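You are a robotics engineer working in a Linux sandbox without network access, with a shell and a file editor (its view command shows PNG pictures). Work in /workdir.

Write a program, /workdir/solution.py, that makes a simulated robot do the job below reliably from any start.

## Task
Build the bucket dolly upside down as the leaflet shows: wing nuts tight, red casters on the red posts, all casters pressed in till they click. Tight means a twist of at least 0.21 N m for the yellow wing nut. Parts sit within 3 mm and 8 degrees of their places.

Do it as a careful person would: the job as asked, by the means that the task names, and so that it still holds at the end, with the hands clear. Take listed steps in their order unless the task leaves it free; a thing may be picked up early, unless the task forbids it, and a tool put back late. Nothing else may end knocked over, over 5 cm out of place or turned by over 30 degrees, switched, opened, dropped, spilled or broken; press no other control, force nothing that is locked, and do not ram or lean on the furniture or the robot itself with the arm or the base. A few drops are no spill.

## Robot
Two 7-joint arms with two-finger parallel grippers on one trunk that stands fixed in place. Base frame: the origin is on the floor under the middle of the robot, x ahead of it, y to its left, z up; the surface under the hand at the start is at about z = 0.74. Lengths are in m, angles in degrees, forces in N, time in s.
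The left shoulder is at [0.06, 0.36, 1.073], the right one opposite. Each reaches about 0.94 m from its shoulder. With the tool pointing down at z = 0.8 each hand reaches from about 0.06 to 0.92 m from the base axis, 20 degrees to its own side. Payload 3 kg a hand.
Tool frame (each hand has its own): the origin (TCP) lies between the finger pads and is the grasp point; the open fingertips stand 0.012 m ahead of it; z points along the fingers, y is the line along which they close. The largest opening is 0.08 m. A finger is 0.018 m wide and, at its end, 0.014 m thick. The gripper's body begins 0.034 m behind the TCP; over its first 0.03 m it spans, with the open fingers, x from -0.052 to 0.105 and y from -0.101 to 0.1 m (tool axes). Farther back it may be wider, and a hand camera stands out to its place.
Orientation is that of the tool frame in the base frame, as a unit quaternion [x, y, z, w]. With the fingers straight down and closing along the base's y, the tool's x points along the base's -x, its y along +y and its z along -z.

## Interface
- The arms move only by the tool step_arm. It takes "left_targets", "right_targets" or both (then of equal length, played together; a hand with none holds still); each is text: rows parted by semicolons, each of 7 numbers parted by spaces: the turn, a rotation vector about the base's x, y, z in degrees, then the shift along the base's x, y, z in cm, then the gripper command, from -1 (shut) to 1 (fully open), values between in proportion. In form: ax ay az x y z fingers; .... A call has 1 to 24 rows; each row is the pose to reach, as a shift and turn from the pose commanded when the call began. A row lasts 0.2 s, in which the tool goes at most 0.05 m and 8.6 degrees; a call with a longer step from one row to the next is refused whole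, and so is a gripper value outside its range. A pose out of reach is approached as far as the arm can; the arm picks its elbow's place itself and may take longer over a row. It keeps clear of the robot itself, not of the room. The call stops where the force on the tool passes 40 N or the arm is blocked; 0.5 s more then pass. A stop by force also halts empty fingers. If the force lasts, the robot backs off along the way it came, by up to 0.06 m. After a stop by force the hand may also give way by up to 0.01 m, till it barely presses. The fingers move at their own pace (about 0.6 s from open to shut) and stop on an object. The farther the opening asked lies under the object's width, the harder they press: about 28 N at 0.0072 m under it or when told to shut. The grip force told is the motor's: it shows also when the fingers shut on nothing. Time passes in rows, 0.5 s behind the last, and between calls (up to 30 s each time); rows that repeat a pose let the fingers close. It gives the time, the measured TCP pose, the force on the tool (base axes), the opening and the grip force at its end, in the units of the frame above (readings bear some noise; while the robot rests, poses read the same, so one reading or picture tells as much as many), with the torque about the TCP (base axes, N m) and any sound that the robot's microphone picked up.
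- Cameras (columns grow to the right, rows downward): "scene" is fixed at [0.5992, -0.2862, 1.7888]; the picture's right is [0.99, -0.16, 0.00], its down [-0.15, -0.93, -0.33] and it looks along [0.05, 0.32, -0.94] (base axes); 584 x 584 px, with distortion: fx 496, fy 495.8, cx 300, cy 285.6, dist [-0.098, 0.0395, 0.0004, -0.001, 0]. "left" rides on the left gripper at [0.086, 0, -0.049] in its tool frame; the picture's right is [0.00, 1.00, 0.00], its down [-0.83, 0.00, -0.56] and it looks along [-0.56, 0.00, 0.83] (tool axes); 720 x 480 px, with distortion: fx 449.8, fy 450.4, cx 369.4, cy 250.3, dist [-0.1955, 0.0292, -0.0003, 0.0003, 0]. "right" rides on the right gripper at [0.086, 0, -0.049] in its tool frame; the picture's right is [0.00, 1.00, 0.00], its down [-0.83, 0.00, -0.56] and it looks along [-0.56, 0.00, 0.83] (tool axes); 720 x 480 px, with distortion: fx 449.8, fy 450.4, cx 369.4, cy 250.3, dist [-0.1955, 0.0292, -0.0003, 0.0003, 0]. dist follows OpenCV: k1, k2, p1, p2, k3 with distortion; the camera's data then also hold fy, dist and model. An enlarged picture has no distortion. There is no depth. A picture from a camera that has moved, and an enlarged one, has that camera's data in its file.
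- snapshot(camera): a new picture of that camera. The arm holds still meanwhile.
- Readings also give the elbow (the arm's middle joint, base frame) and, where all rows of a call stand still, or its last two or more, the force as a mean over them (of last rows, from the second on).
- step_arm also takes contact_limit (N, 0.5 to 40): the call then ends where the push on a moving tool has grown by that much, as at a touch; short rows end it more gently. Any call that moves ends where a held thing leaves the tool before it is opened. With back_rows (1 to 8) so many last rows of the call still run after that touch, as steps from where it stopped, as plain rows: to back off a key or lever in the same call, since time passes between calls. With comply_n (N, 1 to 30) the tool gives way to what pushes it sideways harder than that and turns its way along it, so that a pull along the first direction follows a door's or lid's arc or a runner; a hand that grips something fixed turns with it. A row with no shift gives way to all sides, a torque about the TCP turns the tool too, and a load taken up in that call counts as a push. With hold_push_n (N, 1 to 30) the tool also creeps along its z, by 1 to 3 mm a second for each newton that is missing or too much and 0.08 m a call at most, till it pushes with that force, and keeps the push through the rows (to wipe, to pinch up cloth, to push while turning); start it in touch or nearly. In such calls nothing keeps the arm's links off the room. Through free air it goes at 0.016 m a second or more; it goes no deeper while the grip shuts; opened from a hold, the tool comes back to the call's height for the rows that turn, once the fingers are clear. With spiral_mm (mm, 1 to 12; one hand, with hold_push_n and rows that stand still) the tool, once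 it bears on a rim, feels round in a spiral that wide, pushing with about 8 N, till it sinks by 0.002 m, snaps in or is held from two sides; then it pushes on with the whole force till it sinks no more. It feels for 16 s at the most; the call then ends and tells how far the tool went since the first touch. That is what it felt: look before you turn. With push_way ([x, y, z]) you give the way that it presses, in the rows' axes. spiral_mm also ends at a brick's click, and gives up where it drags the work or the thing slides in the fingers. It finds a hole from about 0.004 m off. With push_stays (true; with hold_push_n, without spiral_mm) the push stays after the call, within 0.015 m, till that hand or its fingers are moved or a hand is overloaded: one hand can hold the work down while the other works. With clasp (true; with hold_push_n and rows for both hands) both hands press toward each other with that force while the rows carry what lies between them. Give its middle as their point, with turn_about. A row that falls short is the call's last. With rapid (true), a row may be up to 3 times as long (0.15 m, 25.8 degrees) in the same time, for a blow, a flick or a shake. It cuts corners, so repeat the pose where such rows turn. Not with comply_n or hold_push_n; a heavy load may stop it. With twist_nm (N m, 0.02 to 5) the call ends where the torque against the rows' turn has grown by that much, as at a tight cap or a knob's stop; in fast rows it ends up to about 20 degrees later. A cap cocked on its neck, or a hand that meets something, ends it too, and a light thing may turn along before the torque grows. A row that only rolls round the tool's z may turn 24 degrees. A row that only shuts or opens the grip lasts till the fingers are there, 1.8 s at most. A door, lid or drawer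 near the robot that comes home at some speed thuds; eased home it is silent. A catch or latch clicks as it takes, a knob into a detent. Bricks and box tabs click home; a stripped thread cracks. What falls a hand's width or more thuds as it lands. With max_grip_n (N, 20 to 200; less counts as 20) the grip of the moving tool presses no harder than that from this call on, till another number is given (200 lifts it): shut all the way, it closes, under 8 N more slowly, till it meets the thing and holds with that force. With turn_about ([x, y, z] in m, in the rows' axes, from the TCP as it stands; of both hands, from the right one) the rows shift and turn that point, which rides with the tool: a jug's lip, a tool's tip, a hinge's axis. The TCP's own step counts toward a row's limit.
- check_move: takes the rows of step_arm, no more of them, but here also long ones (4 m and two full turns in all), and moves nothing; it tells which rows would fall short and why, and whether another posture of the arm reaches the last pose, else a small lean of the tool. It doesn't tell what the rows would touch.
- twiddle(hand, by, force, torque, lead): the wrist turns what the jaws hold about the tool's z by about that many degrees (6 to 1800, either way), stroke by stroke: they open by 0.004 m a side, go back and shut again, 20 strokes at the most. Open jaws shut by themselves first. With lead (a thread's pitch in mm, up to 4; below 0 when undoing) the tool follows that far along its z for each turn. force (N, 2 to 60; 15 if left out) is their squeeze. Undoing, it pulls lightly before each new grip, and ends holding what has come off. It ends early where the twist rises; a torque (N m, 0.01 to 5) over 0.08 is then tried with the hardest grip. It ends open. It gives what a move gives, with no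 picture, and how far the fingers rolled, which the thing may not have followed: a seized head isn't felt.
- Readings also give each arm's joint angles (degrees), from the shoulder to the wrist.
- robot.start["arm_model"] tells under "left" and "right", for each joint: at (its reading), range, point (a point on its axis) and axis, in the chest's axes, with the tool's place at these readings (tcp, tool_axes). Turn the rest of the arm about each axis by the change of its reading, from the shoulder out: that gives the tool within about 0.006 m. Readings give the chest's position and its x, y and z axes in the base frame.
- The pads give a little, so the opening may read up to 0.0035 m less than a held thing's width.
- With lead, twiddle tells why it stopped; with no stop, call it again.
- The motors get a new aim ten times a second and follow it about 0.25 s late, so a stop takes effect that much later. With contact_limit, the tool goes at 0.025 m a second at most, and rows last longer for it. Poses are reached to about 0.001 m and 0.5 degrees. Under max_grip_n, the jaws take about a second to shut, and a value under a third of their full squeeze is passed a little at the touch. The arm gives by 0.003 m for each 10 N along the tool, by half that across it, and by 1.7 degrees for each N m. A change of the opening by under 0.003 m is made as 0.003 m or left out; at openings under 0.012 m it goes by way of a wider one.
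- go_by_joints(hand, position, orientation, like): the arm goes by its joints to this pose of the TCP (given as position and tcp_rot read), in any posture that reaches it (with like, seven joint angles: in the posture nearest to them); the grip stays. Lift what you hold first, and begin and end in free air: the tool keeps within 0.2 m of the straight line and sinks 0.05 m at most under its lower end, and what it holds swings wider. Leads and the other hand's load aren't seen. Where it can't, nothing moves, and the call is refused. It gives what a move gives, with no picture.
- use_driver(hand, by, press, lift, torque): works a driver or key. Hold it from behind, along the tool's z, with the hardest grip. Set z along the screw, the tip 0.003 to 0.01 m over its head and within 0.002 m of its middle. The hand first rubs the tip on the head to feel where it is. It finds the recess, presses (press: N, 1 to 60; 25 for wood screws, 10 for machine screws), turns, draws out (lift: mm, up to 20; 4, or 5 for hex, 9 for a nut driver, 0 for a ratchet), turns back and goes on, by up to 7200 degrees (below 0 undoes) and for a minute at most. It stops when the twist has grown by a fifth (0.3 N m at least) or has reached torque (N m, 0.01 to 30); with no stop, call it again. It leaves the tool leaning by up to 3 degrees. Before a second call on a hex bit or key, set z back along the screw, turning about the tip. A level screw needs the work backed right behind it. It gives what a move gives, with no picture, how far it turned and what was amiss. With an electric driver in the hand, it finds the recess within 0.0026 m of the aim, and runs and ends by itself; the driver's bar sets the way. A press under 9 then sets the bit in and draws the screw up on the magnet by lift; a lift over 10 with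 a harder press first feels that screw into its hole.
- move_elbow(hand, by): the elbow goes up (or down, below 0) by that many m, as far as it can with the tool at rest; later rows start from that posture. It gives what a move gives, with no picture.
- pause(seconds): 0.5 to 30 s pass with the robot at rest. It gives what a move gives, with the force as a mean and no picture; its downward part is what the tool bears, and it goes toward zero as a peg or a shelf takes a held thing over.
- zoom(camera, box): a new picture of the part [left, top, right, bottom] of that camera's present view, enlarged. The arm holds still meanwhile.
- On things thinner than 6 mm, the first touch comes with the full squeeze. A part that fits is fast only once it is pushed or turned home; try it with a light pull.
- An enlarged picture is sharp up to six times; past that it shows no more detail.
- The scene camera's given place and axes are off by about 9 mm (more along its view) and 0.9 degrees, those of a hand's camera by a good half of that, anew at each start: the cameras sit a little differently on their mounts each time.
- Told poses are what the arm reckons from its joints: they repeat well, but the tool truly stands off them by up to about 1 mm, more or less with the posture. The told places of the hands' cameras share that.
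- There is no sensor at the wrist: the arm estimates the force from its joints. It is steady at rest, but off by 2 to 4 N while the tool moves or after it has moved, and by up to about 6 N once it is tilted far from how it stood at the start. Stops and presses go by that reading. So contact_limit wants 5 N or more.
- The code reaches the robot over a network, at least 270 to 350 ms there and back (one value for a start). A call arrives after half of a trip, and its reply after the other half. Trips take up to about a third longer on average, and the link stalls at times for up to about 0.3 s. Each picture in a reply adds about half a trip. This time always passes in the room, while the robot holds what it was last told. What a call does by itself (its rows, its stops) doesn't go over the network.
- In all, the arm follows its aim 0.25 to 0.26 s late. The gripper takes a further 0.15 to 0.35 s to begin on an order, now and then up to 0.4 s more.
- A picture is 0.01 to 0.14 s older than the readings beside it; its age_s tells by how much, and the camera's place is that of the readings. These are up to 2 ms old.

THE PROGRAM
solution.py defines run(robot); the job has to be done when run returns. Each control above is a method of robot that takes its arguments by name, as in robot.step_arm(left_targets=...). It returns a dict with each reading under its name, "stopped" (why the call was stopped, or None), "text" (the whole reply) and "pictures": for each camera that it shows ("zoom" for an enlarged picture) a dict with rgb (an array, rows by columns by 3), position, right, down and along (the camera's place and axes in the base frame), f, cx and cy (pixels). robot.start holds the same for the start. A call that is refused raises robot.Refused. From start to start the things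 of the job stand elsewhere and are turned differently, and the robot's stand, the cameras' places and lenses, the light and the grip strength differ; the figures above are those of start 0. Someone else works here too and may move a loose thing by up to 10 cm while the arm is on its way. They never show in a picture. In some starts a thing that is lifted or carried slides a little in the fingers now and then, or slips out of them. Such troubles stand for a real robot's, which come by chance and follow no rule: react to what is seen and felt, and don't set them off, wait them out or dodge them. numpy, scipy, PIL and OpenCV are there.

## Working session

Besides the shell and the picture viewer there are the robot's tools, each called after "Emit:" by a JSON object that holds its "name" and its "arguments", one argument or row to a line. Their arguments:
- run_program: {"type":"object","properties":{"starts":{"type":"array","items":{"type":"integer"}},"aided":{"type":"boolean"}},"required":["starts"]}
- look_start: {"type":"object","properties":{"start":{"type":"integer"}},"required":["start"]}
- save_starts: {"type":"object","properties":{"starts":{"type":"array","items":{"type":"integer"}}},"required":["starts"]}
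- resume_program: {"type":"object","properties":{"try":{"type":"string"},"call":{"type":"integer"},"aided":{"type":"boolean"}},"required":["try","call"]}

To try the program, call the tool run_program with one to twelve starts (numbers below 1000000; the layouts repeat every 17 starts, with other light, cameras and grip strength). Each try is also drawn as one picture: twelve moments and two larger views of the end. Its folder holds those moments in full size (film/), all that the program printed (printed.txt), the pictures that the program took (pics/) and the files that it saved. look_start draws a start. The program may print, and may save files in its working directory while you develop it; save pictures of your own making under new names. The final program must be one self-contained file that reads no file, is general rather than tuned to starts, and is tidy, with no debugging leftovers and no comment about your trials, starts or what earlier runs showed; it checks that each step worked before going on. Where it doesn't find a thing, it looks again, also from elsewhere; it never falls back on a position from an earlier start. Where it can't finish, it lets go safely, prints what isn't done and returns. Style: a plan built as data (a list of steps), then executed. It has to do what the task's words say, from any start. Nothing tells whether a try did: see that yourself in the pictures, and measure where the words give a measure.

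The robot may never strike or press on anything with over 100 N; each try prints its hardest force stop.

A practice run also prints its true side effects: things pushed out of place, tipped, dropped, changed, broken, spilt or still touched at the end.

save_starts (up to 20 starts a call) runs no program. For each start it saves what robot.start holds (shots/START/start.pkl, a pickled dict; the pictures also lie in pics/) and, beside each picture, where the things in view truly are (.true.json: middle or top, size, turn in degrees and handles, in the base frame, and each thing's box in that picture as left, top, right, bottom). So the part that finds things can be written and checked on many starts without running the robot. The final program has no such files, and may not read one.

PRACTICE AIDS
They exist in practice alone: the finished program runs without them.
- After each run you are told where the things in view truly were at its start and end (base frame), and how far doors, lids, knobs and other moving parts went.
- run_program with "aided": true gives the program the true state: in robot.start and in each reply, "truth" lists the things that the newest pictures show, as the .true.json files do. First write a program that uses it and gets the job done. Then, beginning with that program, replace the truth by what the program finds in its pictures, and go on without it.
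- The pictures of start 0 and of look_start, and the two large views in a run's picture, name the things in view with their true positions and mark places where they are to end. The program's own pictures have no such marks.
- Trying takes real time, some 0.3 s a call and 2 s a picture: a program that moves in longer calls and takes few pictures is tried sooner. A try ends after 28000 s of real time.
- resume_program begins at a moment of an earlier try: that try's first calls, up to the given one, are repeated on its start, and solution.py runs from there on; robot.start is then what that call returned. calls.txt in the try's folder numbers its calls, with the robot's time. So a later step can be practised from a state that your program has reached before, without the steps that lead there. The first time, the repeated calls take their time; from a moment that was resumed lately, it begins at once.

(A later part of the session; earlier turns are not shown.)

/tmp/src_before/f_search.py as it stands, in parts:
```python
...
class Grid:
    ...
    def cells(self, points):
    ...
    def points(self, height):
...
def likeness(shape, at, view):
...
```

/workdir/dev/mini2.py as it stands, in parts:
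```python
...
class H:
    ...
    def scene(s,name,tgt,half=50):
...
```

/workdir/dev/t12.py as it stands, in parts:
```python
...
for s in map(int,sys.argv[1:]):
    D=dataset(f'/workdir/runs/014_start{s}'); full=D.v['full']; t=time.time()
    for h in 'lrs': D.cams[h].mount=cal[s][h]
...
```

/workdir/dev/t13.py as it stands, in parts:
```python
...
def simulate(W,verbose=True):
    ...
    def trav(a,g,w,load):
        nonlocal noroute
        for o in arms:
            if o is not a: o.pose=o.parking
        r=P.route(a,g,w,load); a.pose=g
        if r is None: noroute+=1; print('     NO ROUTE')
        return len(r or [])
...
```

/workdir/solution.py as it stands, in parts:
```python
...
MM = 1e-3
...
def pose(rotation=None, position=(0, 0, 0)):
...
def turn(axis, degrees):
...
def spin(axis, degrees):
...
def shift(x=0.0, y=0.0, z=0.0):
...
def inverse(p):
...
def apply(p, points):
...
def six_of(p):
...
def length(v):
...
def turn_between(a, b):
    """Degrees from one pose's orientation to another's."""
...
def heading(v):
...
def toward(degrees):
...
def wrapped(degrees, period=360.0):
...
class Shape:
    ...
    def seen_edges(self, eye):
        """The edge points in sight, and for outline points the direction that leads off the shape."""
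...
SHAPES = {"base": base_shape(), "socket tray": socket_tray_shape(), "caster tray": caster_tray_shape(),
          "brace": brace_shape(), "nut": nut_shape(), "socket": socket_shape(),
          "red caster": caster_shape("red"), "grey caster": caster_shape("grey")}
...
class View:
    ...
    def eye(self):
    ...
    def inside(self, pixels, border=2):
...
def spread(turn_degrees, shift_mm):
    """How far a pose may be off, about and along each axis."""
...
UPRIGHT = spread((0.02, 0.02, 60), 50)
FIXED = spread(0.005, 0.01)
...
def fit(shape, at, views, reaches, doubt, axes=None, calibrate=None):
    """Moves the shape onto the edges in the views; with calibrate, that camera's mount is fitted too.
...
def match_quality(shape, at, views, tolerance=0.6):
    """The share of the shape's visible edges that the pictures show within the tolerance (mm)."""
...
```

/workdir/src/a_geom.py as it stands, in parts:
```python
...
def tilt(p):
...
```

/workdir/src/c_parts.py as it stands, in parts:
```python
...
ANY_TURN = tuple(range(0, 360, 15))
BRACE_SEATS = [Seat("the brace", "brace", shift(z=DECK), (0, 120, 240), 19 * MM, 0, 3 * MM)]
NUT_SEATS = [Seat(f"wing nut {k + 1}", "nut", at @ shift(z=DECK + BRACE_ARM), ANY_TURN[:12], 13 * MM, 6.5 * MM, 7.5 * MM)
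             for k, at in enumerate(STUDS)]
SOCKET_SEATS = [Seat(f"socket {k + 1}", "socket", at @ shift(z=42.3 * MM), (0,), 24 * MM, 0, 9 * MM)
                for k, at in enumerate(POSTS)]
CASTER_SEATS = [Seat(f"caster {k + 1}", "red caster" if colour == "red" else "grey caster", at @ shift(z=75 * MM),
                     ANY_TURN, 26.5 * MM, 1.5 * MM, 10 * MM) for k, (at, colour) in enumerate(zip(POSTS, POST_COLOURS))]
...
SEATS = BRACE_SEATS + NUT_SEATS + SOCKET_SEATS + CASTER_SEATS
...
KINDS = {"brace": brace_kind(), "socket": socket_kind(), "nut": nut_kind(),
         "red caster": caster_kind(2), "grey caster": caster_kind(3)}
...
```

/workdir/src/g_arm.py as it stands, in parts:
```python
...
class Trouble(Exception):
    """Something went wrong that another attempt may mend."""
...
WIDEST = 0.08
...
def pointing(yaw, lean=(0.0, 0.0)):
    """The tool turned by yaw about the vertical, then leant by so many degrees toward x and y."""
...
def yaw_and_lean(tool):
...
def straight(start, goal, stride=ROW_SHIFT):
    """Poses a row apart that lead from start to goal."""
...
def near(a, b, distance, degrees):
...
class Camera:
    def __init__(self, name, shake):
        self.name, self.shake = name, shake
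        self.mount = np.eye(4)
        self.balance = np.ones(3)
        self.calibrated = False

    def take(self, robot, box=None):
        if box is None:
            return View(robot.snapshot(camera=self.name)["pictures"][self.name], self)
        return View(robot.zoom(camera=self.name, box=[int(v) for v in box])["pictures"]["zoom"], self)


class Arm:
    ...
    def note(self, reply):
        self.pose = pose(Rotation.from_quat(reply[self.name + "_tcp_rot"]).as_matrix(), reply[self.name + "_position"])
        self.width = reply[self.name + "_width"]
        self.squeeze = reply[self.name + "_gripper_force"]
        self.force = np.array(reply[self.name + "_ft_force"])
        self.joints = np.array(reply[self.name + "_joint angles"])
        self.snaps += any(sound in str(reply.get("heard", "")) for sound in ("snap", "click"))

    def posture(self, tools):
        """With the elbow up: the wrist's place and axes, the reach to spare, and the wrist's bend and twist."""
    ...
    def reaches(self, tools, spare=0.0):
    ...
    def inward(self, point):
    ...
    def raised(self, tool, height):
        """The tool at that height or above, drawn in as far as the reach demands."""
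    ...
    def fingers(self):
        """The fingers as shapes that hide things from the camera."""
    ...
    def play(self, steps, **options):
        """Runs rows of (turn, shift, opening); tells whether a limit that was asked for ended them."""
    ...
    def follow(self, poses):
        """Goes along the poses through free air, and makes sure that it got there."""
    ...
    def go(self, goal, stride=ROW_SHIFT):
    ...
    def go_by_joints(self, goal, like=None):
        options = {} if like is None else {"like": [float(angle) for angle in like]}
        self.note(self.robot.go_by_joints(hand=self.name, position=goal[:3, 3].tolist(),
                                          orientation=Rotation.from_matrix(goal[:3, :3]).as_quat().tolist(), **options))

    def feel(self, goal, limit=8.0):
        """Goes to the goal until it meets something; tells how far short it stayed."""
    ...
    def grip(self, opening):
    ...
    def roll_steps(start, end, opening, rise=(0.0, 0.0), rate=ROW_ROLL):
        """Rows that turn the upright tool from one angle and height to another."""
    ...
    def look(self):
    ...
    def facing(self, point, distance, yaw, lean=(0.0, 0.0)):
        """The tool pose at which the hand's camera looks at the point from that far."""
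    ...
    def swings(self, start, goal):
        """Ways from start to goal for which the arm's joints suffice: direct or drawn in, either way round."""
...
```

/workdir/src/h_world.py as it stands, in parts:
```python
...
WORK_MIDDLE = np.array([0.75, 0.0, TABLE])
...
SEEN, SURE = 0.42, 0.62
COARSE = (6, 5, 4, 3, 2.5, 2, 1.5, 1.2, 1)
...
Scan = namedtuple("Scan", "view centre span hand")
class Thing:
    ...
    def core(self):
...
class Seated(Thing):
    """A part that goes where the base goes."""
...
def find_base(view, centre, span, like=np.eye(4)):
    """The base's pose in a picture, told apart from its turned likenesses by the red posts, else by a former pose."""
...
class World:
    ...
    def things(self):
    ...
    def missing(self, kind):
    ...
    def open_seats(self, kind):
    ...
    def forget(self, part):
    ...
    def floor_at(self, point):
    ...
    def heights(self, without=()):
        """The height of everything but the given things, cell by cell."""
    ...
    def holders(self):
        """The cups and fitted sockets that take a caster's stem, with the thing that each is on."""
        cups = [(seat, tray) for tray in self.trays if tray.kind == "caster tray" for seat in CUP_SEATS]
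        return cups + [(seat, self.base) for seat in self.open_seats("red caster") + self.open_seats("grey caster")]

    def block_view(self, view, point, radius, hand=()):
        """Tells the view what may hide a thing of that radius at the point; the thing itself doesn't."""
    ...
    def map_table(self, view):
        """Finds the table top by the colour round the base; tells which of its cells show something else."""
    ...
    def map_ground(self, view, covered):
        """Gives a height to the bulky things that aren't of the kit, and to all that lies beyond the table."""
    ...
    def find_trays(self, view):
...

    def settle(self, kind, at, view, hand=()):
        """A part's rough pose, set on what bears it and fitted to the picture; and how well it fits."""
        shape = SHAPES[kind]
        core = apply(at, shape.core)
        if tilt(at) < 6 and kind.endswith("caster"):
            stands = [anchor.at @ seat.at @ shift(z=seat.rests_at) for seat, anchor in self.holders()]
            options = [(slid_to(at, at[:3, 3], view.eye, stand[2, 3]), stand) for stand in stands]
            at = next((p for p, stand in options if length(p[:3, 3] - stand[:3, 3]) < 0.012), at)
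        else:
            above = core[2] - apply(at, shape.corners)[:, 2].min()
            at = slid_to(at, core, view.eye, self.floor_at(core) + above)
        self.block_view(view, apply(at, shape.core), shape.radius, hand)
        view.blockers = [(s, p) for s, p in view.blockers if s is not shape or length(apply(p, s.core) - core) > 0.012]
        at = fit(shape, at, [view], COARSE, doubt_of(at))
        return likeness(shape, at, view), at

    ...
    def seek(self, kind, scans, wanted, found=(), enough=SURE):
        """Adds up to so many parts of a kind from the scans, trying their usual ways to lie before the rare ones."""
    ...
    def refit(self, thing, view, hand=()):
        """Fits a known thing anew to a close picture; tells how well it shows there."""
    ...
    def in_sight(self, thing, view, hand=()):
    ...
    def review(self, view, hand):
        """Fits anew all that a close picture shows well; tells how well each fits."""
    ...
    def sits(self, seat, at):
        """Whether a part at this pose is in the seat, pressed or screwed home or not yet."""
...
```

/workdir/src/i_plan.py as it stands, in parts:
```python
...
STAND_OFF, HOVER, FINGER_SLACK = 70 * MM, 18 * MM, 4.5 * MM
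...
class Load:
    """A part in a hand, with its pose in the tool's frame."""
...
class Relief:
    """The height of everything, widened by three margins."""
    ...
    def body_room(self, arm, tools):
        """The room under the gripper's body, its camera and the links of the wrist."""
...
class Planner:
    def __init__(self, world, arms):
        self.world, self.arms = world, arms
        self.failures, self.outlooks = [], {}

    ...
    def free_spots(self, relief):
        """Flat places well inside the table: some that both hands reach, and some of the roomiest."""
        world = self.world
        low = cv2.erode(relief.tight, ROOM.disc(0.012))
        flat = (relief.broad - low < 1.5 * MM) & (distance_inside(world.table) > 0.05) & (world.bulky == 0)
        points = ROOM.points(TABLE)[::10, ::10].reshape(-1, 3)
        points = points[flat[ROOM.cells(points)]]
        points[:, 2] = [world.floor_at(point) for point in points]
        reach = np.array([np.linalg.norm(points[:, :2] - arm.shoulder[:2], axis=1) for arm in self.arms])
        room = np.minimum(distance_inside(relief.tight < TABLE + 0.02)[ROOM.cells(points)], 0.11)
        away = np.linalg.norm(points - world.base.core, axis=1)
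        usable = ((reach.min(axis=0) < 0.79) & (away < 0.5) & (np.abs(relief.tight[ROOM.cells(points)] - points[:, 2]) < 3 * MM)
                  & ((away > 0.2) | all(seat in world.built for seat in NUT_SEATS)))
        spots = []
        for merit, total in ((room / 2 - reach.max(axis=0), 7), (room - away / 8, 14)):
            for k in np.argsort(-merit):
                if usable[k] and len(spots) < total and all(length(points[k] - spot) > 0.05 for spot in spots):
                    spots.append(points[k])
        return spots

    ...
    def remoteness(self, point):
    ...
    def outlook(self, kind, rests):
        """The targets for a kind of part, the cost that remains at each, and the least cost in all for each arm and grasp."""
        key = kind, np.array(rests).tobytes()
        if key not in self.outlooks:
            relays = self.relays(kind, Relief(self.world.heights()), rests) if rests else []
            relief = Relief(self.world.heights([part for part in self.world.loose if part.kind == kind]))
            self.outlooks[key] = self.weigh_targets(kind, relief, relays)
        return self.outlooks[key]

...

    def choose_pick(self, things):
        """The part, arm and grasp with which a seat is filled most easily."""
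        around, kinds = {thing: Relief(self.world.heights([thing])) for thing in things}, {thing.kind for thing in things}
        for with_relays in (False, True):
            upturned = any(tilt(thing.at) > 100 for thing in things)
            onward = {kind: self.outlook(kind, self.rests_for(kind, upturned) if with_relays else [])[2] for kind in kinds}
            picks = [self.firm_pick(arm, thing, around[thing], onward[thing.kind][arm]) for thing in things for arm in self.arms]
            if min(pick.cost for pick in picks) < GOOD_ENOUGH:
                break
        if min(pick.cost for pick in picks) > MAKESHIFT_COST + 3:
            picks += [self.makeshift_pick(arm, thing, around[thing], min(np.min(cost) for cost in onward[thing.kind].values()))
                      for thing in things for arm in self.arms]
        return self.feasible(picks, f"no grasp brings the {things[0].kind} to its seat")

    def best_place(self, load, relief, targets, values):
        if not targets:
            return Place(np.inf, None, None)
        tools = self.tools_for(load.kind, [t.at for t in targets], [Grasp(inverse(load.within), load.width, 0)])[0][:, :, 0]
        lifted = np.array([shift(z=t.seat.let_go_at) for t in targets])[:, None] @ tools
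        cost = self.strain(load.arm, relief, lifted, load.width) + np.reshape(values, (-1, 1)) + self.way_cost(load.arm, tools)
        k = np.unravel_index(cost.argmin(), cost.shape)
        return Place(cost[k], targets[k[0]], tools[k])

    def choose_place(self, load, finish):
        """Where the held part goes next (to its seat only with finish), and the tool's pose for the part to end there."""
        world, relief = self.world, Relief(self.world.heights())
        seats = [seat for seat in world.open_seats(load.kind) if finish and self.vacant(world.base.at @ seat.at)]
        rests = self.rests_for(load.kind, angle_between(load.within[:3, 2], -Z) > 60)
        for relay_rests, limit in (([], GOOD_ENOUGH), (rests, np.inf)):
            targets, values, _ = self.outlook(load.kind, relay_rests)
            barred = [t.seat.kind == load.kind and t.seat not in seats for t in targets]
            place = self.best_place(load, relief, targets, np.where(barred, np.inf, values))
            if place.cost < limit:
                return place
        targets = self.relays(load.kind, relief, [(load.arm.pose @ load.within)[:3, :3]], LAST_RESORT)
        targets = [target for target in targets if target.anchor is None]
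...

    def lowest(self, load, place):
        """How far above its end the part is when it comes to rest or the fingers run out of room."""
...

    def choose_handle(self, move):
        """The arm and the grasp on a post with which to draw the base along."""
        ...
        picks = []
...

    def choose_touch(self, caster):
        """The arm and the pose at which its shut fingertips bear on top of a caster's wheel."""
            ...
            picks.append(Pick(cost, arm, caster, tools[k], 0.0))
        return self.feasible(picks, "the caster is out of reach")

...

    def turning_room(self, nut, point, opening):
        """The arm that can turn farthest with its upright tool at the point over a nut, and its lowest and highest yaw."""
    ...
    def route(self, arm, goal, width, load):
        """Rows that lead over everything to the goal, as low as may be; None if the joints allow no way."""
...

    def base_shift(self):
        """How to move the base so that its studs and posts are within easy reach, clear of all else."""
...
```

```bash
cd /workdir; cat > src/j_job.py <<'E'

# ---------------------------------------------------------------- the steps of the job

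CALIBRATION = (12, 12, 10, 8, 6, 5, 4, 4, 3, 3, 2, 2, 1.5, 1.5)
CALIBRATION_VIEWS = ((80, (0, 0)), (0, (0, -25)), (-60, (10, 10)), (-130, (0, 0)))
FAR = 0.835
PITCH, NUT_HOLD, NUT_OPENING, NUT_CLEAR = MM, 19.5 * MM, 38 * MM, 16 * MM
STILL = (np.zeros(3), np.zeros(3), 0.0)


class Job:
    def __init__(self, robot):
        self.robot = robot
        self.arms = [Arm(robot, "left"), Arm(robot, "right")]
        self.scene = Camera("scene", spread(0.02, 0.1))
        self.world = World()
        self.planner = Planner(self.world, self.arms)
        self.load = None
        self.done = set()

    # ------------------------------------------------------------ getting about

    def travel(self, arm, goal, opening=None):
        """Takes one hand over everything to the goal, with the other arm out of the way."""
        for other in self.arms:
            if other is not arm and goal is not arm.parking:
                self.park(other)
        load = self.load if self.load and self.load.arm is arm else None
        if load is None:
            arm.opening = arm.opening if opening is None else min(opening, WIDEST)
        if self.world.ground is None:
            rows = next((way[1:] for way in arm.swings(arm.pose, goal)), None)
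        else:
            rows = self.planner.route(arm, goal, load.width if load else max(arm.opening, arm.width), load)
        if rows is not None:
            arm.follow(rows)
        else:
            arm.go(arm.raised(arm.pose, TABLE + 0.26))
            arm.go_by_joints(arm.raised(goal, TABLE + 0.26))
            arm.go(goal)

    def park(self, arm):
        if not near(arm.pose, arm.parking, 0.02, 10):
            self.travel(arm, arm.parking)
        if arm.parked_joints is None:
            arm.parked_joints = arm.joints
        elif np.abs(arm.joints - arm.parked_joints).max() > 35:
            arm.go_by_joints(arm.parking, arm.parked_joints)

    def hand(self, arm):
        """What the hand itself hides from its camera."""
        held = self.load and self.load.arm is arm
        return arm.fingers() + ([(SHAPES[self.load.kind], arm.pose @ self.load.within)] if held else [])

    def view_from_above(self, arm, point, distance, twist=0.0, lean=(0.0, 0.0)):
        """A hand's picture of the point, or of the nearest place to it that the arm allows."""
        relief = self.world.ground is not None and Relief(self.world.heights())
        for pull in np.arange(0, 0.35, 0.02):
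            aim = point + pull * arm.inward(point)
            bearing = heading(aim - arm.shoulder)
            tool = arm.facing(aim, distance, bearing + twist, turn(Z, bearing)[:2, :2] @ lean)
            if arm.reaches(tool, 4) and tool[0, 3] < 0.8 and (not relief or relief.body_room(arm, tool[None])[0] > 0.04):
                self.travel(arm, tool, WIDEST)
                return arm.look()
        raise Trouble("no place to look from")

    # ------------------------------------------------------------ finding things

    def overview(self, _):
        """Finds the base roughly, and from it the table, the trays and what else stands about."""
        for arm in self.arms:
            self.park(arm)
        view = self.scene.take(self.robot)
        at = find_base(view, WORK_MIDDLE, 0.5)
        if at is not None:
            level = shift(z=TABLE - at[2, 3])
            self.scene.mount, at = inverse(view.told) @ level @ view.place, level @ at
        for arm in self.arms:
            if at is None:
                at = find_base(self.view_from_above(arm, WORK_MIDDLE + 0.1 * arm.side * Y, 0.42, -45 * arm.side), WORK_MIDDLE, 0.35)
        if at is None:
            raise Trouble("the base isn't in sight")
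        self.world.base = Thing("base", at)
        self.world.map_room(view)
        self.done.add("the table")

    def calibrate(self, arms):
        """Learns how a hand's camera truly sits from four views of the base."""
        arm, base = arms[0], self.world.base
        arm.camera.mount = np.eye(4)
        views = [self.view_from_above(arm, base.core, 0.3, twist * arm.side, np.array(lean) * (1, arm.side))
                 for twist, lean in CALIBRATION_VIEWS]
        at = find_base(views[0], base.at[:3, 3], 0.06, base.at)
        if at is not None:
            for view in views:
                view.blockers = []
            at = fit(base.shape, at, views, CALIBRATION, UPRIGHT, calibrate=arm.camera)
        if at is None or min(match_quality(base.shape, at, [view]) for view in views) < 0.35:
            self.done.discard("the table")
            raise Trouble(f"the {arm.name} camera's views of the base don't agree")
        base.at = at
        self.done.add(arm)

    def scene_scan(self, whole, centre, radius=0.26):
        """An enlarged scene picture of a place on the table."""
        pixels = whole.pixels(centre + radius * np.array([toward(angle) for angle in ANY_TURN]))
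        side = int(min(whole.size.min() - 4, np.ptp(pixels, axis=0).max()))
        low = np.clip((pixels.min(axis=0) + pixels.max(axis=0) - side) / 2, 0, whole.size - 1 - side).astype(int)
        return Scan(self.scene.take(self.robot, [*low, *(low + side)]), centre, radius + 0.01, ())

    def calibrate_scene(self, whole, close):
        """Learns how the scene camera truly sits from the base's pose as a hand saw it."""
        base = self.world.base
        seen = find_base(whole, base.at[:3, 3], 0.05, base.at)
        if seen is None or not near(seen, base.at, 0.045, 4):
            self.done -= {"the table", self.arms[-1]}
            raise Trouble("the base isn't where the hand saw it")
        self.scene.mount = inverse(whole.told) @ base.at @ inverse(seen) @ whole.place
        fit(base.shape, base.at, [close], CALIBRATION[3:], FIXED, calibrate=self.scene)
        self.done.add(self.scene)

    def survey(self, _=None):
        """With the hands out of the way, checks all that is known and looks for the parts that aren't."""
        world, base = self.world, self.world.base
        if self.load:
            self.put(finish=False)
        for arm in self.arms:
            self.park(arm)
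        whole = self.scene.take(self.robot)
        if self.scene in self.done and world.refit(base, whole) < SEEN:
            self.move_base(find_base(whole, base.at[:3, 3], 0.3, base.at))
        middle = np.array([WORK_MIDDLE[0], base.core[1], TABLE + 2 * MM])
        scans = [self.scene_scan(whole, middle + y * Y) for y in (0, 0.27, -0.27)]
        if self.scene not in self.done:
            self.calibrate_scene(whole, scans[0].view)
        covered = world.map_room(whole)
        for thing in world.things():
            share, view = max(((world.in_sight(thing, scan.view), scan.view) for scan in scans), key=lambda pair: pair[0])
            if share > 0.5 and world.refit(thing, view) < (SEEN if thing in world.loose else 0.25):
                world.forget(thing)
        for kind in KINDS:
            tray = next((tray for tray in world.trays if (tray.kind == "caster tray") == kind.endswith("caster")), base)
            world.seek(kind, sorted(scans, key=lambda scan: length(scan.centre - tray.core)), world.missing(kind))
        world.map_ground(whole, covered)
        self.done.add("the parts")
        return whole

    def move_base(self, at):
        if at is None:
            raise Trouble("the base isn't where it was")
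        if not near(at, self.world.base.at, 0.02, 10):
            self.done -= {"the base's place"}
        self.world.base.at = at

    def hunt(self, kinds):
        """Looks for a missing part all over the table: from afar, then with the hands."""
        world = self.world
        whole = self.survey()
        spots = [np.array([x, world.base.core[1] + y, TABLE + 2 * MM])
                 for y in (0, 0.25, -0.25, 0.5, -0.5) for x in (0.64, 0.86)]
        spots = [spot for spot in spots if world.table[ROOM.cells(spot)]]

        def scans():
            yield [self.scene_scan(whole, spot, 0.17) for spot in spots]
            for spot in spots:
                arm = min(self.arms, key=lambda arm: length(spot - arm.shoulder))
                yield [Scan(self.view_from_above(arm, spot, 0.3), spot, 0.2, self.hand(arm))]

        sources = scans()
        while not any(part.kind in kinds for part in world.loose):
            batch = next(sources, None)
            if batch is None:
                raise Trouble(f"no {' or '.join(sorted(kinds))} is in sight")
            for kind in kinds:
                world.seek(kind, batch, world.missing(kind))
        self.planner.outlooks.clear()

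    def inspect(self, arm, thing):
        """Looks at a thing from close by; gives it as it is, or the part of its kind that is found beside its place."""
        world, view, hand = self.world, arm.look(), self.hand(arm)
        qualities = world.review(view, hand)
        quality = qualities[thing] if thing in qualities else world.refit(thing, view, hand)
        if thing in world.loose and quality < 0.7:
            world.forget(thing)
            found = world.seek(thing.kind, [Scan(view, np.r_[thing.core[:2], world.floor_at(thing.core)], 0.11, hand)], 1,
                               [(quality + 0.03, thing)], 0.7)
            if not found:
                world.phantoms.append(thing)
            elif found[0] is not thing:
                self.planner.outlooks.clear()
                found[0].misses, thing, quality = thing.misses, found[0], 1.0
        if quality < (SEEN if thing in world.loose else 0.33) or thing not in world.things():
            raise Trouble(f"the {thing.kind} isn't where it was")
        return thing

    def close_in(self, choose):
        """Goes to where a pick begins, looks, and chooses anew till the choice holds; then goes in."""
        seen = None
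        for _ in range(6):
            pick = choose()
            arm, stand_off = pick.arm, pick.tool @ shift(z=-STAND_OFF)
            self.planner.latest = arm, pick.tool
            if seen == (arm, pick.thing) and near(arm.pose, stand_off, 0.045, 35):
                arm.opening = min(pick.opening, WIDEST)
                arm.follow(straight(arm.pose, stand_off) + [stand_off] + straight(stand_off, pick.tool @ shift(z=-0.032), 0.02))
                return pick
            self.travel(arm, stand_off, pick.opening)
            seen = arm, self.inspect(arm, pick.thing)
        raise Trouble("the looks don't settle on a grasp")

    def grasp(self, pick):
        arm = pick.arm
        if arm.feel(pick.tool) > 3 * MM:
            pick.thing.misses += 0.3
            raise Trouble(f"the fingers met something on their way to the {pick.thing.kind}")
        arm.grip(0)
        if not max(pick.width - 5.5 * MM, 1.5 * MM) < arm.width < pick.width + 3.5 * MM:
            pick.thing.misses += 0.3
            raise Trouble(f"the {pick.thing.kind} isn't in the fingers as meant")

    @staticmethod
    def let_go(arm, width):
        arm.grip(max(width + 2 * FINGER_SLACK, 13 * MM))
        back = arm.pose @ shift(z=-STAND_OFF)
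        arm.follow(straight(arm.pose, arm.pose @ shift(z=-0.024), 0.012) + straight(arm.pose @ shift(z=-0.024), back, 0.025))

    # ------------------------------------------------------------ moving things

    def draw_near(self, _):
        """Draws the base toward the robot by a post, so that the hands reach all its seats."""
        world, move = self.world, self.planner.base_shift()
        if move is not None:
            pick = self.close_in(lambda: self.planner.choose_handle(move))
            arm, move = pick.arm, self.planner.base_shift()
            if move is not None:
                self.grasp(pick)
                start = arm.pose
                arm.feel(shift(*move) @ arm.pose, 16)
                world.base.at = arm.pose @ inverse(start) @ world.base.at
                self.let_go(arm, pick.opening - 2 * FINGER_SLACK)
            self.move_base(find_base(self.view_from_above(arm, world.base.core, 0.27, -45 * arm.side), world.base.at[:3, 3], 0.06,
                                     world.base.at))
        self.done.add("the base's place")

    def fetch(self, wanted):
        def choose():
            parts = [part for part in self.world.loose if wanted(part)]
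            if not parts:
                raise Trouble("the part is no longer there")
            return self.planner.choose_pick(parts)

        pick = self.close_in(choose)
        self.grasp(pick)
        self.world.forget(pick.thing)
        self.load = Load(pick.arm, pick.thing.kind, pick.within, pick.arm.width + MM)
        pick.arm.go(shift(z=0.036) @ pick.arm.pose, 0.009)

    def settle_load(self, view):
        """Finds how the part truly lies in the fingers; it may have slid or turned."""
        load, arm = self.load, self.load.arm
        if arm.width < 1.5 * MM:
            raise Trouble(f"the {load.kind} slipped out")
        shape, axes, view.blockers = SHAPES[load.kind], arm.pose[:3, :3], arm.fingers()
        at = fit(shape, arm.pose @ load.within, [view], COARSE[3:], spread((2, 4, 2), (1.2, 0.5, 1.2)), axes)
        best = likeness(shape, at, view), at
        for angle, drop in itertools.product((0, -15, 15, -35, 35, -60, 60), (0, 6 * MM)):
            if best[0] < 0.7:
                start = shift(z=-drop) @ arm.pose @ spin(Y, angle) @ load.within
                at = fit(shape, start, [view], COARSE, spread((6, 15, 6), (6, 1, 6)), axes)
                best = max(best, (likeness(shape, at, view) - 0.08, at), key=lambda pair: pair[0])
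        if best[0] > SEEN:
            load.within = inverse(arm.pose) @ best[1]
        load.width = arm.width + MM

    def hover_over_place(self, finish):
        """Carries the part over its place, and looks at both till they agree with the plan."""
        world, load, arm, seen = self.world, self.load, self.load.arm, False
        for _ in range(5):
            place = self.planner.choose_place(load, finish)
            hover = shift(z=place.target.seat.mouth + HOVER) @ place.tool
            self.planner.latest = arm, place.tool
            if seen and near(arm.pose, hover, 0.015, 12):
                return place, hover
            self.travel(arm, hover)
            view = arm.look()
            self.settle_load(view)
            seen = world.review(view, self.hand(arm)).get(world.base, 0) > 0.33 or place.target.anchor is not world.base
            if not seen:
                arm.go(arm.raised(arm.pose, arm.pose[2, 3] + 0.12))
                self.move_base(find_base(arm.look(), world.base.at[:3, 3], 0.15, world.base.at))
        raise Trouble(f"the looks don't settle on a place for the {load.kind}")

    def put(self, finish):
        """Sets the held part into a seat or down on a free spot, lets go, and looks where it is."""
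        world, load, arm = self.world, self.load, self.load.arm
        place, hover = self.hover_over_place(finish)
        seat, height = place.target.seat, self.planner.lowest(load, place)
        above, low = shift(z=seat.mouth + 4 * MM) @ place.tool, shift(z=height) @ place.tool
        arm.follow(straight(arm.pose, hover) + straight(hover, above, 0.008) + [above])
        if place.target.anchor is None:
            arm.feel(low, 6)
        elif height + arm.feel(low) > seat.mouth - 3 * MM:
            arm.play([STILL] * 3, hold_push_n=8, spiral_mm=4, push_way=[0, 0, -1])
            if arm.pose[2, 3] - place.tool[2, 3] > seat.mouth - 3 * MM:
                raise Trouble(f"{seat.name} doesn't go in")
        held = arm.pose @ load.within
        part = Thing(load.kind, shift(z=place.target.at[2, 3] + seat.rests_at - held[2, 3]) @ held)
        world.loose.append(part)
        self.load = None
        self.let_go(arm, load.width)
        part = self.inspect(arm, part)
        if seat.kind == part.kind and world.sits(seat, part.at):
            world.forget(part)
            world.built[seat] = Seated(part.kind, part.at, world.base)
            self.done.discard(seat)

    def gather(self, _):
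        """Brings the farthest parts nearer while nothing on the base is in the arm's way."""
        def far(part):
            return self.planner.remoteness(part.core) > FAR

        self.planner.outlooks.clear()
        if not self.load and not self.planner.can_pick([part for part in self.world.loose if far(part)]):
            self.done.add("the far parts")
            return
        if not self.load:
            self.fetch(far)
        self.put(finish=False)

    def fill(self, seats):
        """Moves one part a stage on toward one of the seats."""
        kinds = {seat.kind for seat in seats if seat in self.world.open_seats(seat.kind)}
        if not kinds:
            raise Trouble("the part beneath isn't in place")
        self.planner.outlooks.clear()
        if not self.load:
            if not any(part.kind in kinds for part in self.world.loose):
                self.hunt(kinds)
            self.fetch(lambda part: part.kind in kinds)
        self.put(finish=True)

    # ------------------------------------------------------------ making things fast

    def seated(self, seat):
        if seat not in self.world.built:
            raise Trouble(f"{seat.name} isn't in place")
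        return self.world.built[seat]

    def over_nut(self, arm, nut, yaw, end_yaw):
        """Turns the open hand, clear above the nut, to a new yaw, and lowers it round the nut."""
        clear = pose(pointing(yaw), nut.at[:3, 3] + (NUT_HOLD + NUT_CLEAR) * Z)
        arm.opening = NUT_OPENING
        if abs(end_yaw - yaw) > 1:
            arm.play(arm.roll_steps(0, end_yaw - yaw, NUT_OPENING))
        clear = pose(pointing(end_yaw), clear[:3, 3])
        arm.follow(straight(arm.pose, clear) + [clear])
        if arm.feel(shift(z=-NUT_CLEAR) @ clear) > 3 * MM:
            raise Trouble("the fingers met the nut's wings")
        arm.grip(0)
        if not 0.011 < arm.width < 0.019:
            raise Trouble("the nut isn't in the fingers as meant")

    @staticmethod
    def spin_nut(arm, degrees, strokes):
        """Runs the held nut down its thread, stroke by stroke."""
        sink = PITCH * degrees / 360
        for left in range(strokes - 1, -1, -1):
            rows = arm.roll_steps(0, -degrees, 0, (-MM, -MM - sink)) + [(-degrees * Z, -sink * Z, NUT_OPENING)]
            if left:
                rows += arm.roll_steps(-degrees, 0, NUT_OPENING, (-sink, -sink)) + [(np.zeros(3), -sink * Z, 0.0)]
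            arm.play(rows)

    @staticmethod
    def wrench_nut(arm, degrees):
        """Turns the held nut while pressing the base to the table; tells whether its twist rose."""
        push = dict(hold_push_n=float(np.clip(0.62 * arm.squeeze, 17, 24)))
        arm.play([STILL] * 4, **push)
        stiff = arm.play(arm.roll_steps(0, -degrees, 0, rate=14), twist_nm=0.3, **push)
        if stiff:
            arm.play(arm.roll_steps(0, -14, 0, rate=3), twist_nm=0.5, **push)
        arm.grip(NUT_OPENING)
        return stiff

    def tighten(self, seats):
        """Screws a wing nut down till it stops the wrist and its wings have been dragged against the fingers."""
        world, seat = self.world, seats[0]
        nut = self.seated(seat)
        arm, low, high = self.planner.turning_room(nut, nut.at[:3, 3] + NUT_HOLD * Z, NUT_OPENING)
        middle, stiff = (low + high) / 2, False
        start = high - (high - heading(nut.at[:3, 0])) % 180
        self.travel(arm, pose(pointing(start), nut.at[:3, 3] + (NUT_HOLD + 0.04) * Z), NUT_OPENING)
        for _ in range(14):
            before = world.base.at
            self.inspect(arm, nut)
            if not world.sits(seat, nut.at):
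                world.forget(nut)
                world.loose.append(Thing("nut", nut.at))
                raise Trouble(f"{seat.name} isn't on its stud")
            yaw, gap = middle + wrapped(yaw_and_lean(arm.pose)[0] - middle), nut.on_base[2, 3] - seat.at[2, 3]
            lag = wrapped(heading(nut.at[:3, 0]) - yaw, 180)
            if gap < 1.2 * MM and (stiff and 18 < lag < 55 or turn_between(before, world.base.at) > 12):
                self.done.add(seat)
                return
            start = high - (high - heading(nut.at[:3, 0])) % 180
            self.over_nut(arm, nut, yaw, start)
            if gap < 1.7 * MM:
                stiff = self.wrench_nut(arm, min(start - low - 10, 280))
            elif start - 180 < low:
                self.spin_nut(arm, start - low - 10, 1)
            else:
                self.spin_nut(arm, 180, int(np.clip((gap - 1.1 * MM) / (PITCH / 2), 1, 6)))
            nut.at = pose(turn(Z, yaw_and_lean(arm.pose)[0] + 30 * stiff), arm.pose[:3, 3] - NUT_HOLD * Z)
            arm.go(shift(z=0.03) @ arm.pose, 0.015)
        raise Trouble(f"{seat.name} doesn't get tight")

    def press(self, seats):
        """Presses a caster into its socket with the shut fingertips till it clicks."""
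        seat = seats[0]
        pick = self.close_in(lambda: self.planner.choose_touch(self.seated(seat)))
        arm, heard = pick.arm, pick.arm.snaps
        arm.go(shift(z=6 * MM) @ pick.tool, 0.01)
        touch, idle, depth = pick.tool[2, 3], arm.force[2], -6 * MM
        for step in [10 * MM] + [1.5 * MM] * 8:
            depth += step
            arm.play([(np.zeros(3), -step * share * Z, 0.0) for share in np.linspace(0, 1, int(step / (2.5 * MM)) + 2)[1:]])
            if arm.snaps > heard:
                self.done.add(seat)
            if seat in self.done or arm.force[2] - idle > 33 or arm.pose[2, 3] < touch - 6 * MM:
                break
        arm.play([(np.zeros(3), (depth + 8 * MM) * share * Z, 0.0) for share in (0.5, 1)])
        arm.go(arm.pose @ shift(z=-0.04))
        if seat not in self.done:
            raise Trouble(f"{seat.name} doesn't click")

    def final_check(self, _):
        self.survey()
        self.done.add("the whole")

    # ------------------------------------------------------------ after trouble

    def recover(self):
        """Gets the hands clear. A held part stays held for another attempt; else everything is looked at anew."""
        self.planner.failures += [self.planner.latest] * (self.planner.latest is not None)
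        self.planner.latest = None
        for arm in self.arms:
            if self.load and self.load.arm is arm:
                arm.grip(0)
                if arm.width > 1.5 * MM:
                    self.load.fumbles += 1
                    arm.go(arm.raised(arm.pose, arm.pose[2, 3] + 0.03), 0.01)
                    continue
                self.load = None
            if arm.pose[2, 3] < TABLE + 0.2:
                arm.grip(arm.width + 2 * FINGER_SLACK if arm.opening == 0 and arm.width > 1.5 * MM else arm.opening)
                arm.go(arm.pose @ shift(z=-0.05), 0.015)
        if not self.load or self.load.fumbles > 2:
            self.done.discard("the parts")

    def leave(self):
        """Lets go of what is held and takes the hands away."""
        if self.load:
            self.put(finish=False)
        for arm in self.arms:
            self.park(arm)


# ---------------------------------------------------------------- the plan

Step = namedtuple("Step", "name action items record attempts")


def make_plan(job):
    """Each step acts on those of its items that aren't yet in its record."""
    done, built = job.done, job.world.built
    return [Step("find the base and the table", job.overview, ["the table"], done, 5),
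            Step("calibrate the hands' cameras", job.calibrate, job.arms, done, 6),
            Step("find the parts", job.survey, ["the parts"], done, 40),
            Step("draw the base within reach", job.draw_near, ["the base's place"], done, 6),
            Step("bring far parts nearer", job.gather, ["the far parts"], done, 6),
            Step("lay the brace over the studs", job.fill, BRACE_SEATS, built, 10),
            Step("set the wing nuts on the studs", job.fill, NUT_SEATS, built, 18),
            Step("tighten the wing nuts", job.tighten, NUT_SEATS, done, 10),
            Step("drop the sockets into the posts", job.fill, SOCKET_SEATS, built, 24),
            Step("stand the casters in the sockets, red on red", job.fill, CASTER_SEATS, built, 32),
            Step("press the casters in till they click", job.press, CASTER_SEATS, done, 13),
            Step("look the dolly over", job.final_check, ["the whole"], done, 2)]


def items_left(step):
    return [item for item in step.items if item not in step.record]


def attempt(robot, name, action, *arguments):
    try:
        action(*arguments)
        return True
    except (Trouble, robot.Refused) as trouble:
        print(f"{name}: {trouble}")
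        return False


def run(robot):
    job = Job(robot)
    plan, used = make_plan(job), Counter()
    while True:
        step = next((step for step in plan if items_left(step) and used[step.name] < step.attempts), None)
        if step is None or any(items_left(first) for first in plan[:min(plan.index(step), 2)]):
            break
        used[step.name] += 1
        if not attempt(robot, step.name, step.action, items_left(step)):
            attempt(robot, "get clear", job.recover)
    if not attempt(robot, "take the hands away", job.leave):
        attempt(robot, "get clear", job.recover)
        attempt(robot, "take the hands away", job.leave)
    undone = [step.name for step in plan if items_left(step) and step.items[0] in SEATS]
    print("Not done: " + "; ".join(undone) if undone else "The dolly is built.")
E
python - <<'E'
def sub(f,a,b):
    s=open(f).read(); assert s.count(a)==1,(f,a,s.count(a)); open(f,'w').write(s.replace(a,b))
f='/workdir/src/i_plan.py'
sub(f,'self.failures, self.outlooks = [], {}','self.failures, self.latest, self.outlooks = [], None, {}')
sub(f,'    def best_place(','''    def can_pick(self, things):
        try:
            return bool(things and self.choose_pick(things))
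        except Trouble:
            return False

    def best_place(''')
f='/workdir/src/h_world.py'
sub(f,'''    def settle(self, kind''','''    def map_room(self, view):
        """Maps the table, the trays and what else stands there; tells which cells of the table are covered."""
        covered = self.map_table(view)
        self.find_trays(view)
        self.map_ground(view, covered)
        return covered

    def settle(self, kind''')
f='/workdir/src/g_arm.py'
sub(f,'        self.calibrated = False\n','')
E
cat > dev/wrap.py <<'E'


# ======== dev wrapper
import pickle, time, os, sys, traceback
_T0 = time.time(); _LOG = open("log.txt", "a")
def log(*a):
    _LOG.write(" ".join(str(x) for x in a) + "\n"); _LOG.flush()
def _d(T): return f"{(T[:3,3]*1000).round(1).tolist()} yaw {heading(T[:3,0]):.1f} tilt {tilt(T):.1f}"
def _td(a, T):
    y, l = yaw_and_lean(T); p = a.posture(T)
    return f"{a.name[0]} ({T[0,3]:.3f},{T[1,3]:.3f},{T[2,3]:.3f}) lean {length(l):.0f}@{heading(l):.0f} tw {p.twist:.0f} bend {p.bend:.0f} sl {p.slack*1e3:.0f}"
class _Robot:
    def __init__(s, r, n): s.r, s.n, s.Refused, s.start, s.t, s.truth, s.pic = r, n, r.Refused, dict(r.start), 0, None, 0
    def __getattr__(s, name):
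        def call(**k):
            s.n += 1
            try: out = getattr(s.r, name)(**k)
            except s.r.Refused as e: log(f"    #{s.n} {name} REFUSED {e}"); raise
            s.t = out.get("time_s", s.t); s.truth = out.get("truth") or s.truth
            h = next((h for h in ("left", "right") if h + "_targets" in k), k.get("hand"))
            if h:
                o = {a: b for a, b in k.items() if "targets" not in a and a not in("position", "orientation")}
                if o or out.get("stopped") or out.get("heard") or VERBOSE:
                    log(f"    #{s.n} {name[:4]} {h[0]} {k.get(h+'_targets','').count(';')+1} {o} {(out.get('stopped') or '')[:110]} {out.get('heard') or ''} z {out[h+'_position'][2]} F {out[h+'_ft_force']} Tz {out[h+'_ft_torque'][2]} w {out[h+'_width']}")
                if "out of reach" in out["text"] or "spiral_mm" in k: log("      TEXT", out["text"][:500].replace("\n", " | "))
            if out.get("pictures"): log(f"    #{s.n} {name} {k}")
            return out
        return call
def _err(job, kind, at):
    T = job.robot.truth
    if not T: return ""
    c = apply(at, SHAPES[kind].middle); T = [t for t in T if t["name"].endswith(kind)]
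    if not T: return ""
    t = min(T, key=lambda t: length(t["centre"] - c)); return f"err {((c - t['centre'])*1e3).round(1).tolist()} t{t['tilt']}"
def _hook(cls, name, after):
    f = getattr(cls, name)
    def g(self, *a, **k):
        t = time.process_time(); r = f(self, *a, **k); after(self, a, r, time.process_time() - t); return r
    setattr(cls, name, g)
_pick = lambda s, a, r, t: log(f"  pick {r.thing.kind} c{r.cost:.1f} w{(r.width or 0)*1e3:.0f}/{r.opening*1e3:.0f} {_td(r.arm, r.tool)} part {_d(r.thing.at)} [{t:.0f}s]")
for _n in ("choose_pick", "choose_handle", "choose_touch"): _hook(Planner, _n, _pick)
_hook(Planner, "choose_place", lambda s, a, r, t: log(f"  place {r.target.seat.name} c{r.cost:.1f} {_td(a[0].arm, r.tool)} t{tilt(r.target.at):.0f} [{t:.0f}s]"))
_hook(Planner, "base_shift", lambda s, a, r, t: log("  shift", r))
_hook(Planner, "turning_room", lambda s, a, r, t: log("  room", r[0].name, round(r[1]), round(r[2])))
_hook(Planner, "route", lambda s, a, r, t: r is None and log("  NO ROUTE", _td(a[0], a[0].pose), _td(a[0], a[1])))
_hook(World, "review", lambda s, a, r, t: log("  review", " ".join(f"{k.kind[:8]}:{q:.2f}" for k, q in r.items()), "| base", _d(s.base.at), f"[{t:.0f}s]"))
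_hook(World, "seek", lambda s, a, r, t: a[2] and log("  seek", a[0], a[2], [(p.core * 1e3).round().tolist() + [round(tilt(p.at))] for p in r], f"[{t:.0f}s]"))
_hook(World, "sits", lambda s, a, r, t: log("  sits", a[0].name, r, _d(inverse(s.base.at @ a[0].at) @ a[1])))
def _insp(s, a, r, t):
    v = a[0].last_view; s.world.block_view(v, r.core, r.shape.radius, s.hand(a[0]))
    log(f"  seen {r.kind} q {likeness(r.shape, r.at, v):.2f} {_d(r.at)} {_err(s, r.kind, r.at)} hand yaw {yaw_and_lean(a[0].pose)[0]:.1f}"); _snap(s, v, [(r.shape, r.at), (s.world.base.shape, s.world.base.at)])
_hook(Job, "inspect", _insp)
_hook(Arm, "look", lambda s, a, r, t: setattr(s, "last_view", r))
_hook(Job, "calibrate", lambda s, a, r, t: log("  mount", six_of(a[0][0].camera.mount).round(4), _d(s.world.base.at)))
_hook(Job, "grasp", lambda s, a, r, t: log(f"  grasped w {a[0].arm.width} f {a[0].arm.squeeze} joints {a[0].arm.joints.round().tolist()}"))
_sl = Job.settle_load
def _sl2(s, v):
    l = s.load; b = l.within; _sl(s, v); at = l.arm.pose @ l.within; d = six_of(l.within @ inverse(b)); v.blockers = l.arm.fingers()
    log(f"  held q {likeness(SHAPES[l.kind], at, v):.2f} turn {np.degrees(d[:3]).round(1).tolist()} shift {((l.within-b)[:3,3]*1e3).round(1).tolist()} {_err(s, l.kind, at)} joints {l.arm.joints.round().tolist()}"); _snap(s, v, [(SHAPES[l.kind], at)])
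Job.settle_load = _sl2
def _snap(job, v, items):
    im = v.rgb[:, :, ::-1].copy(); os.makedirs("ov", exist_ok=True)
    for sh, at in items:
        px = v.pixels(apply(at, sh.points[sh.seen_edges(apply(inverse(at), v.eye))[0]]))
        for p in px[v.inside(px)]: cv2.circle(im, (int(p[0] * 16), int(p[1] * 16)), 8, (0, 255, 0), -1, cv2.LINE_AA, 4)
    cv2.imwrite(f"ov/{job.robot.n:04}.jpg", im)
def _state(job):
    w, name = job.world, lambda x: x.name if isinstance(x, (Seat, Arm, Camera)) else x
    return dict(n=job.robot.n, done=[name(x) for x in job.done], mounts=[c.mount for c in (job.arms[0].camera, job.arms[1].camera, job.scene)],
                arms=[{k: v for k, v in vars(a).items() if k not in ("robot", "camera", "last_view", "parking")} for a in job.arms],
                base=w.base and w.base.at, trays=[(t.kind, t.at) for t in w.trays], loose=[(t.kind, t.at) for t in w.loose],
                built=[(s.name, t.on_base) for s, t in w.built.items()], maps=w.ground is not None and (np.packbits(w.table), np.packbits(w.bulky), np.float16(w.ground - TABLE)),
                load=job.load and (job.load.arm.name, job.load.kind, job.load.within, job.load.width))
def _restore(job, s):
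    w = job.world; names = {x.name: x for x in SEATS + job.arms + [job.scene]}
    job.done |= {names.get(x, x) for x in s["done"]}
    for c, m in zip((job.arms[0].camera, job.arms[1].camera, job.scene), s["mounts"]): c.mount = m
    for a, v in zip(job.arms, s["arms"]): vars(a).update(v)
    w.base = Thing("base", s["base"]); w.trays = [Thing(*t) for t in s["trays"]]; w.loose = [Thing(*t) for t in s["loose"]]
    for n, at in s["built"]: w.built[names[n]] = Seated(names[n].kind, w.base.at @ at, w.base)
    w.table, w.bulky = (np.unpackbits(m)[:np.prod(ROOM.size)].reshape(ROOM.size) for m in s["maps"][:2]); w.ground = np.float32(s["maps"][2]) + np.float32(TABLE)
    if s["load"]: job.load = Load(names[s["load"][0]], *s["load"][1:])
_plan, _attempt, _run, _JOB = make_plan, attempt, run, []
def make_plan(job):
    _JOB.append(job)
    if RESUME: _restore(job, RESUME)
    return _plan(job)
class _Stop(BaseException): pass
def attempt(robot, name, action, *a):
    import gzip
    job = _JOB[0]; os.makedirs("st", exist_ok=True); pickle.dump(_state(job), gzip.open(f"st/{robot.n}.gz", "wb", 1))
    if (STOP and name.startswith(STOP)) or len(_TROUBLES) > MAX_TROUBLES: raise _Stop
    log(f"== {name} [call {robot.n}, t {robot.t:.0f}, real {time.time()-_T0:.0f}, cpu {time.process_time():.0f}]")
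    def act(*a):
        try: action(*a)
        except (Trouble, robot.Refused) as e: log("  TROUBLE", e); _TROUBLES.append(e); raise
    return _attempt(robot, name, act, *a)
_TROUBLES = []
def run(robot):
    global RESUME
    import gzip
    if RESUME: RESUME = pickle.load(gzip.open("/workdir/runs/" + RESUME))
    r = _Robot(robot, RESUME["n"] if RESUME else 0)
    if RESUME:
        for h in ("left", "right"): r.start.update({f"{h}_{k}": v for k, v in dict(tcp_rot=[0,1,0,0], position=[.6,0,1], width=.08, gripper_force=0, ft_force=[0,0,0]).items()}, **{h + "_joint angles": [0]*7})
    try: _run(r)
    except _Stop: log("stopped")
    except Exception: log(traceback.format_exc()); raise
    log(f"end [call {r.n}, t {r.t:.0f}, real {time.time()-_T0:.0f}, cpu {time.process_time():.0f}]")
E
cat > dev/build.sh <<'E'
#!/bin/bash
# usage: build.sh [RESUME state] [STOP step prefix] [max troubles] [verbose]
cd /workdir; (cat src/[a-j]_*.py; echo; echo "RESUME, STOP, MAX_TROUBLES, VERBOSE = '$1', '$2', ${3:-4}, ${4:-0}"; cat dev/wrap.py) > solution.py; OMP_NUM_THREADS=1 python -c "import solution" && echo built
E
chmod +x dev/build.sh; dev/build.sh '' 'drop the' 3; head -20 runs/014_start2/calls.txt | cut -c1-150
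```

```text
built
1 4.1 s step_arm
2 7.2 s step_arm
3 7.5 s snapshot
4 8.1 s zoom
5 8.7 s zoom
6 9.2 s zoom
7 15.1 s step_arm
8 15.5 s snapshot
9 19.6 s step_arm
10 19.9 s snapshot
11 22.9 s step_arm
12 23.3 s snapshot
13 26.3 s step_arm
14 26.6 s snapshot
15 30.0 s step_arm
16 30.4 s snapshot
17 34.6 s step_arm
18 34.9 s snapshot
19 39.2 s step_arm
20 43.9 s step_arm
```

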